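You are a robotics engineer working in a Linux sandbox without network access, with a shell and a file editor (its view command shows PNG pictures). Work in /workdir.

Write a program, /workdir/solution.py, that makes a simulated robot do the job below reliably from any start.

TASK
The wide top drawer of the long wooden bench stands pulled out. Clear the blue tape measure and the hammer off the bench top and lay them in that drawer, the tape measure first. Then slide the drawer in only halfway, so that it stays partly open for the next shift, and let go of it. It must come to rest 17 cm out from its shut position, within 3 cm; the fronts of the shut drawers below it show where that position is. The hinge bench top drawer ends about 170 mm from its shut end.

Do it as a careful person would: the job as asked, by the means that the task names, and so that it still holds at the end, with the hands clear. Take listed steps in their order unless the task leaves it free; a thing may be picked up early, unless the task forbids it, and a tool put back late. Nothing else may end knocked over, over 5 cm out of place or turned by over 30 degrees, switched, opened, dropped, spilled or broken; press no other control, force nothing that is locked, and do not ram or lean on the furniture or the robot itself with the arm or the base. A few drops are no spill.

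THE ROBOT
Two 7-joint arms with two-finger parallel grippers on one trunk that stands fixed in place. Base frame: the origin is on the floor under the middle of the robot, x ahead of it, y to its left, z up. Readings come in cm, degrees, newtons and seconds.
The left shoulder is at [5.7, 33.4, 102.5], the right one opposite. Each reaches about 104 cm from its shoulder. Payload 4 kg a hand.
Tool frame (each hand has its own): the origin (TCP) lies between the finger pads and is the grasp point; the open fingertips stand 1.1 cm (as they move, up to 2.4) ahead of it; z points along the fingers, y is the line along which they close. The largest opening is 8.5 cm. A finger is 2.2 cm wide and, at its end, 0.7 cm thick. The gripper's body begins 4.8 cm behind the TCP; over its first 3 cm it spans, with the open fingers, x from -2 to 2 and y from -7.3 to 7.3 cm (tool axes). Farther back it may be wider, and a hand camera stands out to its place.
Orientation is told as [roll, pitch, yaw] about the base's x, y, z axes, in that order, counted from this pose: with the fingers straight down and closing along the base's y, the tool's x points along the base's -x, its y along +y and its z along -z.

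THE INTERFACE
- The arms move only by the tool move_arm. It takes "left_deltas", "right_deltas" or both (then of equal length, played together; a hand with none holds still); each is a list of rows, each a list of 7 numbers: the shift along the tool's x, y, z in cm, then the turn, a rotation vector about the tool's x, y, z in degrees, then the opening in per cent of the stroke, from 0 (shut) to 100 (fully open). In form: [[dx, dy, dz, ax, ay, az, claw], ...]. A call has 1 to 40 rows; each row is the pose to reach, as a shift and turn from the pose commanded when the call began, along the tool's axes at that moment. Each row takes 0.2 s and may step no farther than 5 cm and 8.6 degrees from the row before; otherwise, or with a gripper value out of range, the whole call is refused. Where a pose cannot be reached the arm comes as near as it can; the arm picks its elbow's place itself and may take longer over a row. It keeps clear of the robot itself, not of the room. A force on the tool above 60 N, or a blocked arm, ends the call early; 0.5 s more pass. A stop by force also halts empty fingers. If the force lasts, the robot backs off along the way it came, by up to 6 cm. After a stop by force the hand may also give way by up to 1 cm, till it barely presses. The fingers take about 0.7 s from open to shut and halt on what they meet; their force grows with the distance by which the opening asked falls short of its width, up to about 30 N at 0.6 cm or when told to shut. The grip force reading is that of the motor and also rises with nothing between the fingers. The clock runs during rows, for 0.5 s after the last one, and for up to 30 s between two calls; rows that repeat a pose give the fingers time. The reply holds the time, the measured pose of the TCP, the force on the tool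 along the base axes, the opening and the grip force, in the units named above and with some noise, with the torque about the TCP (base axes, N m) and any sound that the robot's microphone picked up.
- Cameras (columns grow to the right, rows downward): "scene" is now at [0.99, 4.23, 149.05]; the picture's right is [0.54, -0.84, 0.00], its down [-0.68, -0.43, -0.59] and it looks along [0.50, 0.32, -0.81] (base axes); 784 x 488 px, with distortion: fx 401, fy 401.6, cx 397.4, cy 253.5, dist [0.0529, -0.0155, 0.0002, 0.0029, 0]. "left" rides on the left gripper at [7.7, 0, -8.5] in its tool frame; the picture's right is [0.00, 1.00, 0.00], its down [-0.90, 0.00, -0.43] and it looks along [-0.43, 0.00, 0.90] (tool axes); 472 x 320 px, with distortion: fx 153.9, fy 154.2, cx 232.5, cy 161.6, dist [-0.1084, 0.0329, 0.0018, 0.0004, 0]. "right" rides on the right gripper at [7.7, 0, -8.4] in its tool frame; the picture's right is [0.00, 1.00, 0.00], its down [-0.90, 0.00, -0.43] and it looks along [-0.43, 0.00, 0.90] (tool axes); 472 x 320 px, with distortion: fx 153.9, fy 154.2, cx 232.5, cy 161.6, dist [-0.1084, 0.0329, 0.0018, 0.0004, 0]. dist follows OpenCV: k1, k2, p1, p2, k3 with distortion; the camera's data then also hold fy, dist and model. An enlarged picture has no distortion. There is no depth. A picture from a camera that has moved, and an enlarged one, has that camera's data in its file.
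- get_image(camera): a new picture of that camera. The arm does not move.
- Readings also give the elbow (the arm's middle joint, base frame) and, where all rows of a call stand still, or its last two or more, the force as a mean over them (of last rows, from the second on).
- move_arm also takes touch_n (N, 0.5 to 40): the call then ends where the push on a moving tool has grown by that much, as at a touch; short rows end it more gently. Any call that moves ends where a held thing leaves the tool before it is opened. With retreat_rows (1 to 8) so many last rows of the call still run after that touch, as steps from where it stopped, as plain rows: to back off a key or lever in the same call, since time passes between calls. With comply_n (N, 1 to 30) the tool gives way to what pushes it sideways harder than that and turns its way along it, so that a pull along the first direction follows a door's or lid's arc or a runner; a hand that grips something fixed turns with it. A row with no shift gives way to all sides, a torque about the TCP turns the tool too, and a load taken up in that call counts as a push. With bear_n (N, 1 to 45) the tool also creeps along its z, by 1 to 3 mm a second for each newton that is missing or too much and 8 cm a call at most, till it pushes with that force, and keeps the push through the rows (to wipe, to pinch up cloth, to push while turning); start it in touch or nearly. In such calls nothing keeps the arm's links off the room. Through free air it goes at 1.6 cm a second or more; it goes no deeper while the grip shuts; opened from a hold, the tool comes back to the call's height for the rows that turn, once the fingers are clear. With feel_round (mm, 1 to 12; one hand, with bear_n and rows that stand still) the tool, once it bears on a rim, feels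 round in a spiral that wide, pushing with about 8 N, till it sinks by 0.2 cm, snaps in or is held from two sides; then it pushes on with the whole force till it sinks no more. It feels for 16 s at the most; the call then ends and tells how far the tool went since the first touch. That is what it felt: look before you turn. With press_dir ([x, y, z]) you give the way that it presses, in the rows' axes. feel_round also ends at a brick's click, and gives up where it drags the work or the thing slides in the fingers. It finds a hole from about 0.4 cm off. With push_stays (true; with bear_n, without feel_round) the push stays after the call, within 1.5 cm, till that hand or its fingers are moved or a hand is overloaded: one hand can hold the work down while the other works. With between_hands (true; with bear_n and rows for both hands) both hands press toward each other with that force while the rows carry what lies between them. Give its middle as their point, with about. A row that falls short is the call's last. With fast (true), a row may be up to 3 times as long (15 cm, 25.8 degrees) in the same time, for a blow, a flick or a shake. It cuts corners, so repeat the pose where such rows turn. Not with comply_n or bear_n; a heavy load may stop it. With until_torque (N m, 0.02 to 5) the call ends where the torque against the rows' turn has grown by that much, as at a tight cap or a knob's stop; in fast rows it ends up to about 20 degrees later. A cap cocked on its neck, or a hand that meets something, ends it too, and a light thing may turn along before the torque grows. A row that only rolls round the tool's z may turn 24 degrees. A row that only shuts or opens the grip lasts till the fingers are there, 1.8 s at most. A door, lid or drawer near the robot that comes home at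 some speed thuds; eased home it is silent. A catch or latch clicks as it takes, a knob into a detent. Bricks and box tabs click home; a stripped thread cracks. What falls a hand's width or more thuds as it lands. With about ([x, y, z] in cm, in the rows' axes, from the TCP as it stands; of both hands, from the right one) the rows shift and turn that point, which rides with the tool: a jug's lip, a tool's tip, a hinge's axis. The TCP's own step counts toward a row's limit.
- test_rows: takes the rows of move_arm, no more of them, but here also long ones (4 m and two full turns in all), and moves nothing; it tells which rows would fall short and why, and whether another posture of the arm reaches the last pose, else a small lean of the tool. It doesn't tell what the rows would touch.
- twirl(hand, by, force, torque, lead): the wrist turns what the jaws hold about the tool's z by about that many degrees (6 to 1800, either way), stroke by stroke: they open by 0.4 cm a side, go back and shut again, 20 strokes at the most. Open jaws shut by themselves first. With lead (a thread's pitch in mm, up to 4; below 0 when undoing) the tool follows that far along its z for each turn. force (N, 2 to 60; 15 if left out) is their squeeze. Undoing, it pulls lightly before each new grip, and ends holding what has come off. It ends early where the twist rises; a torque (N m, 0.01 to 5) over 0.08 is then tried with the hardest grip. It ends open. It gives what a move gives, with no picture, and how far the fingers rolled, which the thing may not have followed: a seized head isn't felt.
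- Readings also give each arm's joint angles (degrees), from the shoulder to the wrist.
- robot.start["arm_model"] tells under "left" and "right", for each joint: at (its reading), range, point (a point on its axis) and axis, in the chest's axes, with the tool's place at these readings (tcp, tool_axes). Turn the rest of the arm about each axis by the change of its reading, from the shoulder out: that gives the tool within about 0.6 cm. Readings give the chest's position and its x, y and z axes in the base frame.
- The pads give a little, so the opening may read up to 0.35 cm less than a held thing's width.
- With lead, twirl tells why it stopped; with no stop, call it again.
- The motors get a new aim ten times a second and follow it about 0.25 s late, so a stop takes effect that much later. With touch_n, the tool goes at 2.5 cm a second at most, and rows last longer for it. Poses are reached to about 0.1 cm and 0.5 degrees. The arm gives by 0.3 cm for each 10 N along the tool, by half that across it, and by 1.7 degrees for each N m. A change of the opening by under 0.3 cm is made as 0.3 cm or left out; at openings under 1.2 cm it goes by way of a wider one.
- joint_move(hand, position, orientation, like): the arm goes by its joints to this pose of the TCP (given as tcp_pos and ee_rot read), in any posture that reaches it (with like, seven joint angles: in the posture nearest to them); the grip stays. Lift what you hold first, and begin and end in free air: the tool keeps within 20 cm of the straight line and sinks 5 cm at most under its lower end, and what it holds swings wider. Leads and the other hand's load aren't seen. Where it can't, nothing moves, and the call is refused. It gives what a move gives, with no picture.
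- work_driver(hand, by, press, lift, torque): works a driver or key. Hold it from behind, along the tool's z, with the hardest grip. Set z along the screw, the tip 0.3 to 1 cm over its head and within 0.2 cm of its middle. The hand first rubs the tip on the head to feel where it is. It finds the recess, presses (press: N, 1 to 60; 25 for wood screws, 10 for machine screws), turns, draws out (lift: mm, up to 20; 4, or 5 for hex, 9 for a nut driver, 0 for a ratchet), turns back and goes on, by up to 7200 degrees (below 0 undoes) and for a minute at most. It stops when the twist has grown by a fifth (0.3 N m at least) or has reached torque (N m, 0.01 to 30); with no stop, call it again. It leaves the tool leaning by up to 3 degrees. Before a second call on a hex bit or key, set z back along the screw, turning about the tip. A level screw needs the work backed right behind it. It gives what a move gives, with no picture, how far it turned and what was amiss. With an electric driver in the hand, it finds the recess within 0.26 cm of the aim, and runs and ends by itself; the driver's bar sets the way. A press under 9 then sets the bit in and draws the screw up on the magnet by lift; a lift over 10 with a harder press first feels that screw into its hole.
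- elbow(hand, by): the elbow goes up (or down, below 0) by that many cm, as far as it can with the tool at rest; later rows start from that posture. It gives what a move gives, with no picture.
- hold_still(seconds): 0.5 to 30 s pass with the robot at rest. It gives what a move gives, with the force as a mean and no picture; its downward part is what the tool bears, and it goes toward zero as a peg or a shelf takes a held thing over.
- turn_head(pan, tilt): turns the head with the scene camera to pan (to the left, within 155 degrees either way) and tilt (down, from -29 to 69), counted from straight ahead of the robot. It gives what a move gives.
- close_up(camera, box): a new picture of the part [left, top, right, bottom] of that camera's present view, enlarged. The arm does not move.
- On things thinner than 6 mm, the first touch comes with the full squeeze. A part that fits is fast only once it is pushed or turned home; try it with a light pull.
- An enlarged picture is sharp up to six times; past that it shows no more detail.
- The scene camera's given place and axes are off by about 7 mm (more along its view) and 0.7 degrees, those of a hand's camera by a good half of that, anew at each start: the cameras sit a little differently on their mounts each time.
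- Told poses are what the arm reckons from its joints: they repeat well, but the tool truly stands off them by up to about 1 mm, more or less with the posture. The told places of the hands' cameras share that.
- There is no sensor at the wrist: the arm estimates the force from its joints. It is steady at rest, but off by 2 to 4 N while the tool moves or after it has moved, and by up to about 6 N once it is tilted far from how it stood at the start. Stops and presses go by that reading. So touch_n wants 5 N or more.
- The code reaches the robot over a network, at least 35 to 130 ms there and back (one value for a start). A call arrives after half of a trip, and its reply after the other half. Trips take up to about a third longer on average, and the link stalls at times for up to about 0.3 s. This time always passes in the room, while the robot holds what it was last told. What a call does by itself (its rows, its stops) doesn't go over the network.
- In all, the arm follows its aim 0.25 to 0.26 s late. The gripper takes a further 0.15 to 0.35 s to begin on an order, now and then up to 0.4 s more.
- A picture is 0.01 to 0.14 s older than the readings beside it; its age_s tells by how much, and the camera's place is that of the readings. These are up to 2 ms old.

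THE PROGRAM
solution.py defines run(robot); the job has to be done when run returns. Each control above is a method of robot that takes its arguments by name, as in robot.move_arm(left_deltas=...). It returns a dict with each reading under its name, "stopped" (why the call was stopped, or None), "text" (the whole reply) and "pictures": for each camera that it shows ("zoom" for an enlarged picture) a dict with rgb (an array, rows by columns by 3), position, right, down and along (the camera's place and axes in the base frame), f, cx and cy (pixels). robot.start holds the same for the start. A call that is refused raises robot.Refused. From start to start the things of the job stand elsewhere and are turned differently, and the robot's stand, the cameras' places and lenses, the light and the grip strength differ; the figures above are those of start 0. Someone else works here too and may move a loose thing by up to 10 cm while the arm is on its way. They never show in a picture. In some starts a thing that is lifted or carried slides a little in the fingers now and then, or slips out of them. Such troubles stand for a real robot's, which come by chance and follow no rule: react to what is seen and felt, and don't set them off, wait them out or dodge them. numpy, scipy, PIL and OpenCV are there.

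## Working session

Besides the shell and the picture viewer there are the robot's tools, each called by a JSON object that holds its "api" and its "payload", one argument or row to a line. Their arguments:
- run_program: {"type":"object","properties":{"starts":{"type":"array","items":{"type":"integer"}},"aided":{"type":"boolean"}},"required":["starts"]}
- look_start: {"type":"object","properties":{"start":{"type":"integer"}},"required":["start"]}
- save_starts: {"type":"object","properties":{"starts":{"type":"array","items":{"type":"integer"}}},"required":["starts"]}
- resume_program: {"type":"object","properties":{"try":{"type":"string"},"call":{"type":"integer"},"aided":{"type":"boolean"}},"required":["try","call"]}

Start 0 reads:
t: 0.0
left_tcp_pos: [31.7, 48.14, 115.31]
left_ee_rot: [0.0, 0.0, 0.0]
left_force: [0.0, 0.0, 0.0]
left_ft_torque: [0.0, 0.0, 0.0]
left_gripper_width: 8.51
left_finger_force: 0.0
left_joint angles: [-34.5, -2.0, -3.5, 88.9, -0.1, 93.2, -149.0]
left_elbow: [4.42, 32.59, 144.5]
right_tcp_pos: [37.55, 2.32, 108.9]
right_ee_rot: [0.0, 0.0, -0.1]
right_force: [0.0, 0.0, 0.0]
right_ft_torque: [0.0, 0.0, 0.0]
right_gripper_width: 8.51
right_finger_force: 0.1
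right_joint angles: [48.1, 22.3, 0.0, 70.5, 0.0, 87.1, 131.9]
right_elbow: [17.09, -21.49, 141.41]
chest position: [0.0, -0.0, 102.49]
chest axes: [[1.0, -0.0004, 0.0], [0.0004, 1.0, 0.0], [0.0, 0.0, 1.0]]
head pan, tilt: [32.7, 53.7]
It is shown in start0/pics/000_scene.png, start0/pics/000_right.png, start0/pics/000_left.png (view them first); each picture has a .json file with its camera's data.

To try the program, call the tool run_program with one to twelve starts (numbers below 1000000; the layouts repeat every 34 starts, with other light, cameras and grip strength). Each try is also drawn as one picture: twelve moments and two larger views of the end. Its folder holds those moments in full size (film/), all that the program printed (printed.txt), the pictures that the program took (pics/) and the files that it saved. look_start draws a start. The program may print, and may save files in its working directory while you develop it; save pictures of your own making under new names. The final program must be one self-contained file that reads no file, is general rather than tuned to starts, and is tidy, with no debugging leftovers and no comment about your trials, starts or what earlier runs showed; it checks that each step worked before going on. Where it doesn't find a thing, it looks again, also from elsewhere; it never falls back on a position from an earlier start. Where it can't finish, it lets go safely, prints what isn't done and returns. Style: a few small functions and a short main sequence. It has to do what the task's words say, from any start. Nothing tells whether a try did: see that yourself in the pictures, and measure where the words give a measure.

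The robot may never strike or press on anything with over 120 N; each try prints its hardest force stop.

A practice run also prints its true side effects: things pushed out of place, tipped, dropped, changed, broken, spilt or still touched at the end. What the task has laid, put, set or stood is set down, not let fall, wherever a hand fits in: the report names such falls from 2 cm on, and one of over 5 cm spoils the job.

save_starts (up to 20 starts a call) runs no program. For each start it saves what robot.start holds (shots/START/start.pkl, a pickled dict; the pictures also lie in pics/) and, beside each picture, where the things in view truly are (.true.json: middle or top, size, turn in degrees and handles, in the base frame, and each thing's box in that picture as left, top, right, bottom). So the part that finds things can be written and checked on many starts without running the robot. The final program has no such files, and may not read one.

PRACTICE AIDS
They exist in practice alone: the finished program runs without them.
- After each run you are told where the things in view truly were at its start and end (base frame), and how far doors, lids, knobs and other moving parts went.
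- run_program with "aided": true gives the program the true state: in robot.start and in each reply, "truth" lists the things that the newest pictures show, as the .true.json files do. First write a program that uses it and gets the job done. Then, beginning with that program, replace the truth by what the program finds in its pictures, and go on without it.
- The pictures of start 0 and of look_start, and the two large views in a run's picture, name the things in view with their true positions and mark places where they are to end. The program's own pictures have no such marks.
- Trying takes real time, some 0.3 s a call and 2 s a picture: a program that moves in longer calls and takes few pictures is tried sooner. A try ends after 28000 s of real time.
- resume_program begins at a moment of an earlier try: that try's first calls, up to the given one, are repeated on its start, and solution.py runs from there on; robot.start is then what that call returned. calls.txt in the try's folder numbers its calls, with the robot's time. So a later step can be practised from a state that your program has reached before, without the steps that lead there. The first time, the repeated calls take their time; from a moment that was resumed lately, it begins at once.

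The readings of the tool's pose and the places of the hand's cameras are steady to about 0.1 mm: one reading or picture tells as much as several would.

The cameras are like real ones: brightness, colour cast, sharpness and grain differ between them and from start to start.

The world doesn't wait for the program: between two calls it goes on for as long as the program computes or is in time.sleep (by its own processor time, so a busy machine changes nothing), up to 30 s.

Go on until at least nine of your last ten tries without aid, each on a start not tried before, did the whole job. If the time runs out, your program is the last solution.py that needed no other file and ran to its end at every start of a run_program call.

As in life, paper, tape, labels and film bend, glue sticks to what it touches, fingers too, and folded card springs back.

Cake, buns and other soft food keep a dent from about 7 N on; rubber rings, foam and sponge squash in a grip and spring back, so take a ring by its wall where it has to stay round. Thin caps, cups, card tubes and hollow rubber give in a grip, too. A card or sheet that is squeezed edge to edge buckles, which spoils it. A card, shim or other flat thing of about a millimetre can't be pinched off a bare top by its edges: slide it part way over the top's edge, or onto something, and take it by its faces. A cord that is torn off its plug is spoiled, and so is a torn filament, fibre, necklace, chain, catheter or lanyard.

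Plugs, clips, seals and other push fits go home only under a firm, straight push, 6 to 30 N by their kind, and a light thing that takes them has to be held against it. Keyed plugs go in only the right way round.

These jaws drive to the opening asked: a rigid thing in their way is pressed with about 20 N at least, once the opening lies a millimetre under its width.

```bash
cd /workdir; ls -laR . | head -50; cat start0/pics/*.json; nproc; free -g; python3 -c "import cv2, scipy, numpy; print(cv2.__version__, scipy.__version__, numpy.__version__)"
```

```text
.:
total 16
drwxr-xr-x  4 agent agent 4096 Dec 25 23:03 .
drwxr-xr-x 22 root  root  4096 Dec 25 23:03 ..
drwxr-xr-x  2 agent agent 4096 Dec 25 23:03 pics
drwxr-xr-x  3 agent agent 4096 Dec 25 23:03 start0

./pics:
total 8
drwxr-xr-x 2 agent agent 4096 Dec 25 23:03 .
drwxr-xr-x 4 agent agent 4096 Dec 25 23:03 ..

./start0:
total 12
drwxr-xr-x 3 agent agent 4096 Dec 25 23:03 .
drwxr-xr-x 4 agent agent 4096 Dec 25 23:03 ..
drwxr-xr-x 2 agent agent 4096 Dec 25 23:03 pics

./start0/pics:
total 920
drwxr-xr-x 2 agent agent   4096 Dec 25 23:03 .
drwxr-xr-x 3 agent agent   4096 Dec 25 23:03 ..
-rw-r--r-- 1 agent agent    268 Jan  1  1970 000_left.json
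-rw-r--r-- 1 agent agent 226378 Jan  1  1970 000_left.png
-rw-r--r-- 1 agent agent    271 Jan  1  1970 000_right.json
-rw-r--r-- 1 agent agent 186558 Jan  1  1970 000_right.png
-rw-r--r-- 1 agent agent    272 Jan  1  1970 000_scene.json
-rw-r--r-- 1 agent agent 503356 Jan  1  1970 000_scene.png
{"position": [23.88, 48.1, 123.79], "right": [0.0025, 1.0, -0.0004], "down": [0.9028, -0.0021, 0.43], "along": [0.43, -0.0015, -0.9028], "f": 153.9, "cx": 232.5, "cy": 161.6, "fy": 154.2, "dist": [-0.1084, 0.0329, 0.0018, 0.0004, 0], "model": "radial", "age_s": 0.128}{"position": [29.84, 2.35, 117.37], "right": [0.0026, 1.0, 0.0006], "down": [0.9027, -0.0027, 0.4304], "along": [0.4304, -0.0005, -0.9027], "f": 153.9, "cx": 232.5, "cy": 161.6, "fy": 154.2, "dist": [-0.1084, 0.0329, 0.0018, 0.0004, 0], "model": "radial", "age_s": 0.109}{"position": [0.99, 4.23, 149.05], "right": [0.5392, -0.8422, 0.0], "down": [-0.6783, -0.4343, -0.5927], "along": [0.4991, 0.3196, -0.8054], "f": 401.0, "cx": 397.4, "cy": 253.5, "fy": 401.6, "dist": [0.0529, -0.0155, 0.0002, 0.0029, 0], "model": "radial", "age_s": 0.115}2
               total        used        free      shared  buff/cache   available
Mem:               3           0           3           0           0           3
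Swap:              0           0           0
4.12.0 1.16.1 2.3.5
```

View /workdir/start0/pics/000_scene.png

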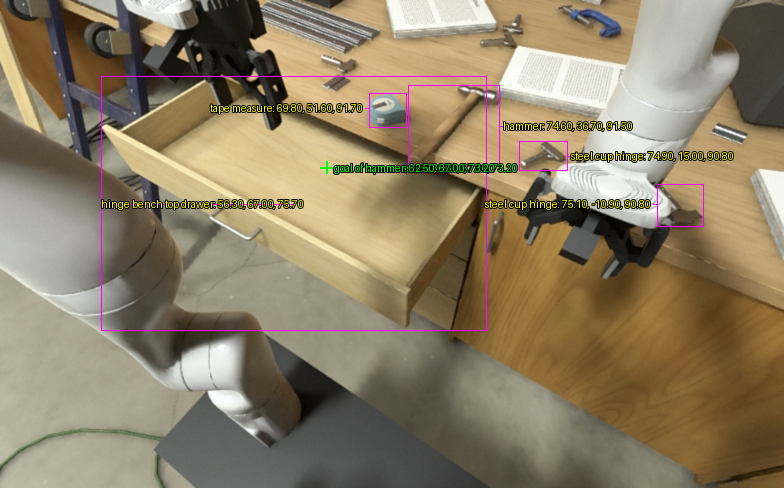

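View /workdir/start0/pics/000_right.png

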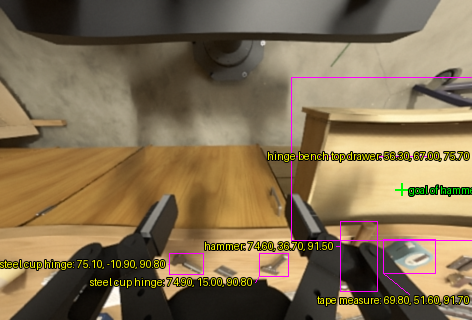

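View /workdir/start0/pics/000_left.png

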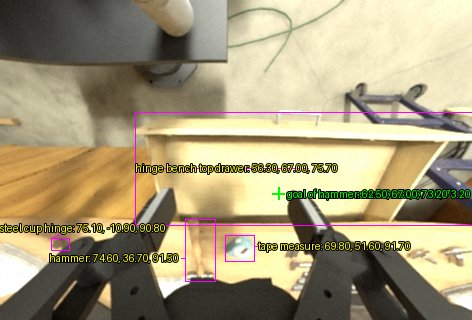

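{"api": "save_starts", "payload": {
  "starts": [0,1,2,3,4,5,6,7,8,9,10,11,12,13,14,15,16,17,18,19]
}}

```text
shots/0: start.pkl, pics/000_scene.true.json, pics/000_right.true.json, pics/000_left.true.json
shots/1: start.pkl, pics/000_scene.true.json, pics/000_right.true.json, pics/000_left.true.json
shots/2: start.pkl, pics/000_scene.true.json, pics/000_right.true.json, pics/000_left.true.json
shots/3: start.pkl, pics/000_scene.true.json, pics/000_right.true.json, pics/000_left.true.json
shots/4: start.pkl, pics/000_scene.true.json, pics/000_right.true.json, pics/000_left.true.json
shots/5: start.pkl, pics/000_scene.true.json, pics/000_right.true.json, pics/000_left.true.json
shots/6: start.pkl, pics/000_scene.true.json, pics/000_right.true.json, pics/000_left.true.json
shots/7: start.pkl, pics/000_scene.true.json, pics/000_right.true.json, pics/000_left.true.json
shots/8: start.pkl, pics/000_scene.true.json, pics/000_right.true.json, pics/000_left.true.json
shots/9: start.pkl, pics/000_scene.true.json, pics/000_right.true.json, pics/000_left.true.json
shots/10: start.pkl, pics/000_scene.true.json, pics/000_right.true.json, pics/000_left.true.json
shots/11: start.pkl, pics/000_scene.true.json, pics/000_right.true.json, pics/000_left.true.json
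shots/12: start.pkl, pics/000_scene.true.json, pics/000_right.true.json, pics/000_left.true.json
shots/13: start.pkl, pics/000_scene.true.json, pics/000_right.true.json, pics/000_left.true.json
shots/14: start.pkl, pics/000_scene.true.json, pics/000_right.true.json, pics/000_left.true.json
shots/15: start.pkl, pics/000_scene.true.json, pics/000_right.true.json, pics/000_left.true.json
shots/16: start.pkl, pics/000_scene.true.json, pics/000_right.true.json, pics/000_left.true.json
shots/17: start.pkl, pics/000_scene.true.json, pics/000_right.true.json, pics/000_left.true.json
shots/18: start.pkl, pics/000_scene.true.json, pics/000_right.true.json, pics/000_left.true.json
shots/19: start.pkl, pics/000_scene.true.json, pics/000_right.true.json, pics/000_left.true.json
```

```bash
cd /workdir; ls -R shots/0; cat shots/0/pics/000_scene.true.json; python3 -c "
import pickle
s=pickle.load(open('shots/0/start.pkl','rb'))
for k,v in s.items():
    if k=='pictures':
        for c,p in v.items(): print(c,{a:(b if a!='rgb' else b.shape) for a,b in p.items()})
    else: print(k,repr(v))
"
```

```text
shots/0:
pics
start.pkl

shots/0/pics:
000_left.json
000_left.png
000_left.true.json
000_right.json
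000_right.png
000_right.true.json
000_scene.json
000_scene.png
000_scene.true.json
{"time_s": 0.0, "things": [{"name": "tape measure", "centre": [69.8, 51.6, 91.7], "size": [7.6, 3.4, 7.1], "yaw": -120.0, "tilt": 90, "foot_top_z": [90.0, 93.4], "box": [369, 93, 406, 127]}, {"name": "hinge bench top drawer inside", "top": [62.5, 67.0, 73.2], "size": [84.4, 52.8], "yaw": -90.0}, {"name": "hammer", "centre": [74.6, 36.7, 91.5], "size": [31.0, 10.6, 3.1], "yaw": 0.0, "tilt": 0, "foot_top_z": [89.9, 93.1], "handles": [[67.7, 36.8, 91.2]], "box": [408, 85, 499, 166]}, {"name": "hinge bench top drawer", "centre": [56.3, 67.0, 75.7], "handles": [[29.8, 67.0, 79.3]], "moves": "slides", "axis": [-1.0, 0.0, 0.0], "now": 33.0, "shut_open": [0.0, 42.9], "box": [101, 76, 486, 330]}, {"name": "steel cup hinge", "centre": [74.9, 15.0, 90.8], "size": [9.7, 3.4, 1.6], "yaw": 153.0, "tilt": 0, "foot_top_z": [90.0, 91.6], "box": [519, 141, 567, 170]}, {"name": "steel cup hinge", "centre": [75.1, -10.9, 90.8], "size": [9.7, 3.4, 1.6], "yaw": 46.0, "tilt": 0, "foot_top_z": [90.0, 91.6], "box": [657, 184, 703, 226]}]}stopped None
text 't: 0.0\nleft_tcp_pos: [31.7, 48.14, 115.31]\nleft_ee_rot: [0.0, 0.0, 0.0]\nleft_force: [0.0, 0.0, 0.0]\nleft_ft_torque: [0.0, 0.0, 0.0]\nleft_gripper_width: 8.51\nleft_finger_force: 0.0\nleft_joint angles: [-34.5, -2.0, -3.5, 88.9, -0.1, 93.2, -149.0]\nleft_elbow: [4.42, 32.59, 144.5]\nright_tcp_pos: [37.55, 2.32, 108.9]\nright_ee_rot: [0.0, 0.0, -0.1]\nright_force: [0.0, 0.0, 0.0]\nright_ft_torque: [0.0, 0.0, 0.0]\nright_gripper_width: 8.51\nright_finger_force: 0.1\nright_joint angles: [48.1, 22.3, 0.0, 70.5, 0.0, 87.1, 131.9]\nright_elbow: [17.09, -21.49, 141.41]\nchest position: [0.0, -0.0, 102.49]\nchest axes: [[1.0, -0.0004, 0.0], [0.0004, 1.0, 0.0], [0.0,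 0.0, 1.0]]\nhead pan, tilt: [32.7, 53.7]'
t 0.0
left_tcp_pos [31.7, 48.14, 115.31]
left_ee_rot [0.0, 0.0, 0.0]
left_force [0.0, 0.0, 0.0]
left_ft_torque [0.0, 0.0, 0.0]
left_gripper_width 8.51
left_finger_force 0.0
left_joint angles [-34.5, -2.0, -3.5, 88.9, -0.1, 93.2, -149.0]
left_elbow [4.42, 32.59, 144.5]
right_tcp_pos [37.55, 2.32, 108.9]
right_ee_rot [0.0, 0.0, -0.1]
right_force [0.0, 0.0, 0.0]
right_ft_torque [0.0, 0.0, 0.0]
right_gripper_width 8.51
right_finger_force 0.1
right_joint angles [48.1, 22.3, 0.0, 70.5, 0.0, 87.1, 131.9]
right_elbow [17.09, -21.49, 141.41]
chest position [0.0, -0.0, 102.49]
chest axes [[1.0, -0.0004, 0.0], [0.0004, 1.0, 0.0], [0.0, 0.0, 1.0]]
head pan, tilt [32.7, 53.7]
scene {'position': array([  0.99,   4.23, 149.05]), 'right': array([ 0.5392, -0.8422,  0.    ]), 'down': array([-0.6783, -0.4343, -0.5927]), 'along': array([ 0.4991,  0.3196, -0.8054]), 'f': 401.0, 'cx': 397.4, 'cy': 253.5, 'fy': 401.6, 'dist': array([ 0.0529, -0.0155,  0.0002,  0.0029,  0.    ]), 'model': 'radial', 'age_s': 0.115, 'rgb': (488, 784, 3)}
right {'position': array([ 29.84,   2.35, 117.37]), 'right': array([2.6e-03, 1.0e+00, 6.0e-04]), 'down': array([ 0.9027, -0.0027,  0.4304]), 'along': array([ 4.304e-01, -5.000e-04, -9.027e-01]), 'f': 153.9, 'cx': 232.5, 'cy': 161.6, 'fy': 154.2, 'dist': array([-0.1084,  0.0329,  0.0018,  0.0004,  0.    ]), 'model': 'radial', 'age_s': 0.109, 'rgb': (320, 472, 3)}
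left {'position': array([ 23.88,  48.1 , 123.79]), 'right': array([ 2.5e-03,  1.0e+00, -4.0e-04]), 'down': array([ 0.9028, -0.0021,  0.43  ]), 'along': array([ 0.43  , -0.0015, -0.9028]), 'f': 153.9, 'cx': 232.5, 'cy': 161.6, 'fy': 154.2, 'dist': array([-0.1084,  0.0329,  0.0018,  0.0004,  0.    ]), 'model': 'radial', 'age_s': 0.128, 'rgb': (320, 472, 3)}
arm_model {'left': {'at': [-34.47, -2.03, -3.49, 88.88, -0.13, 93.18, -149.0], 'range': [[-175.0, 175.0], [-126.0, 126.0], [-175.0, 175.0], [2.0, 145.0], [-175.0, 175.0], [-117.0, 117.0], [-175.0, 175.0]], 'point': [[6.0, 33.0, -12.84], [5.7, 33.44, 0.0], [4.72, 33.55, 21.02], [4.44, 32.58, 42.05], [22.61, 42.75, 43.19], [31.69, 48.17, 43.77], [31.69, 48.15, 27.02]], 'axis': [[0.0, 0.0, -1.0], [-0.566, 0.8244, 0.0], [-0.0291, -0.02, 0.9994], [-0.5148, 0.8573, 0.0022], [0.8561, 0.5139, 0.0548], [-0.5147, 0.8574, -0.0001], [-0.0005, -0.0004, -1.0]], 'slides': [False, False, False, False, False, False, False], 'tcp': [31.68, 48.15, 12.82], 'tool_axes': [[-1.0, 0.0004, 0.0005], [0.0004, 1.0, -0.0004], [-0.0005, -0.0004, -1.0]]}, 'right': {'at': [48.08, 22.3, 0.04, 70.55, -0.04, 87.13, 131.93], 'range': [[-175.0, 175.0], [-126.0, 126.0], [-175.0, 175.0], [2.0, 145.0], [-175.0, 175.0], [-117.0, 117.0], [-175.0, 175.0]], 'point': [[6.0, -33.0, -12.84], [6.4, -33.36, 0.0], [12.21, -27.84, 19.46], [17.07, -21.48, 38.93], [30.51, -5.57, 37.89], [37.57, 2.31, 37.37], [37.56, 2.33, 20.62]], 'axis': [[0.0, 0.0, 1.0], [-0.7441, 0.6681, 0.0], [-0.2535, -0.2824, -0.9252], [-0.7437, 0.6685, -0.0003], [-0.6677, -0.7427, 0.0497], [-0.7437, 0.6686, 0.0004], [0.0, -0.0005, 1.0]], 'slides': [False, False, False, False, False, False, False], 'tcp': [37.56, 2.34, 6.42], 'tool_axes': [[-1.0, 0.0005, 0.0], [0.0005, 1.0, 0.0005], [0.0, 0.0005, -1.0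]]}}
```

{"api": "save_starts", "payload": {
  "starts": [20,21,22,23,24,25,26,27,28,29,30,31,32,33]
}}

```text
shots/20: start.pkl, pics/000_scene.true.json, pics/000_right.true.json, pics/000_left.true.json
shots/21: start.pkl, pics/000_scene.true.json, pics/000_right.true.json, pics/000_left.true.json
shots/22: start.pkl, pics/000_scene.true.json, pics/000_right.true.json, pics/000_left.true.json
shots/23: start.pkl, pics/000_scene.true.json, pics/000_right.true.json, pics/000_left.true.json
shots/24: start.pkl, pics/000_scene.true.json, pics/000_right.true.json, pics/000_left.true.json
shots/25: start.pkl, pics/000_scene.true.json, pics/000_right.true.json, pics/000_left.true.json
shots/26: start.pkl, pics/000_scene.true.json, pics/000_right.true.json, pics/000_left.true.json
shots/27: start.pkl, pics/000_scene.true.json, pics/000_right.true.json, pics/000_left.true.json
shots/28: start.pkl, pics/000_scene.true.json, pics/000_right.true.json, pics/000_left.true.json
shots/29: start.pkl, pics/000_scene.true.json, pics/000_right.true.json, pics/000_left.true.json
shots/30: start.pkl, pics/000_scene.true.json, pics/000_right.true.json, pics/000_left.true.json
shots/31: start.pkl, pics/000_scene.true.json, pics/000_right.true.json, pics/000_left.true.json
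shots/32: start.pkl, pics/000_scene.true.json, pics/000_right.true.json, pics/000_left.true.json
shots/33: start.pkl, pics/000_scene.true.json, pics/000_right.true.json, pics/000_left.true.json
```

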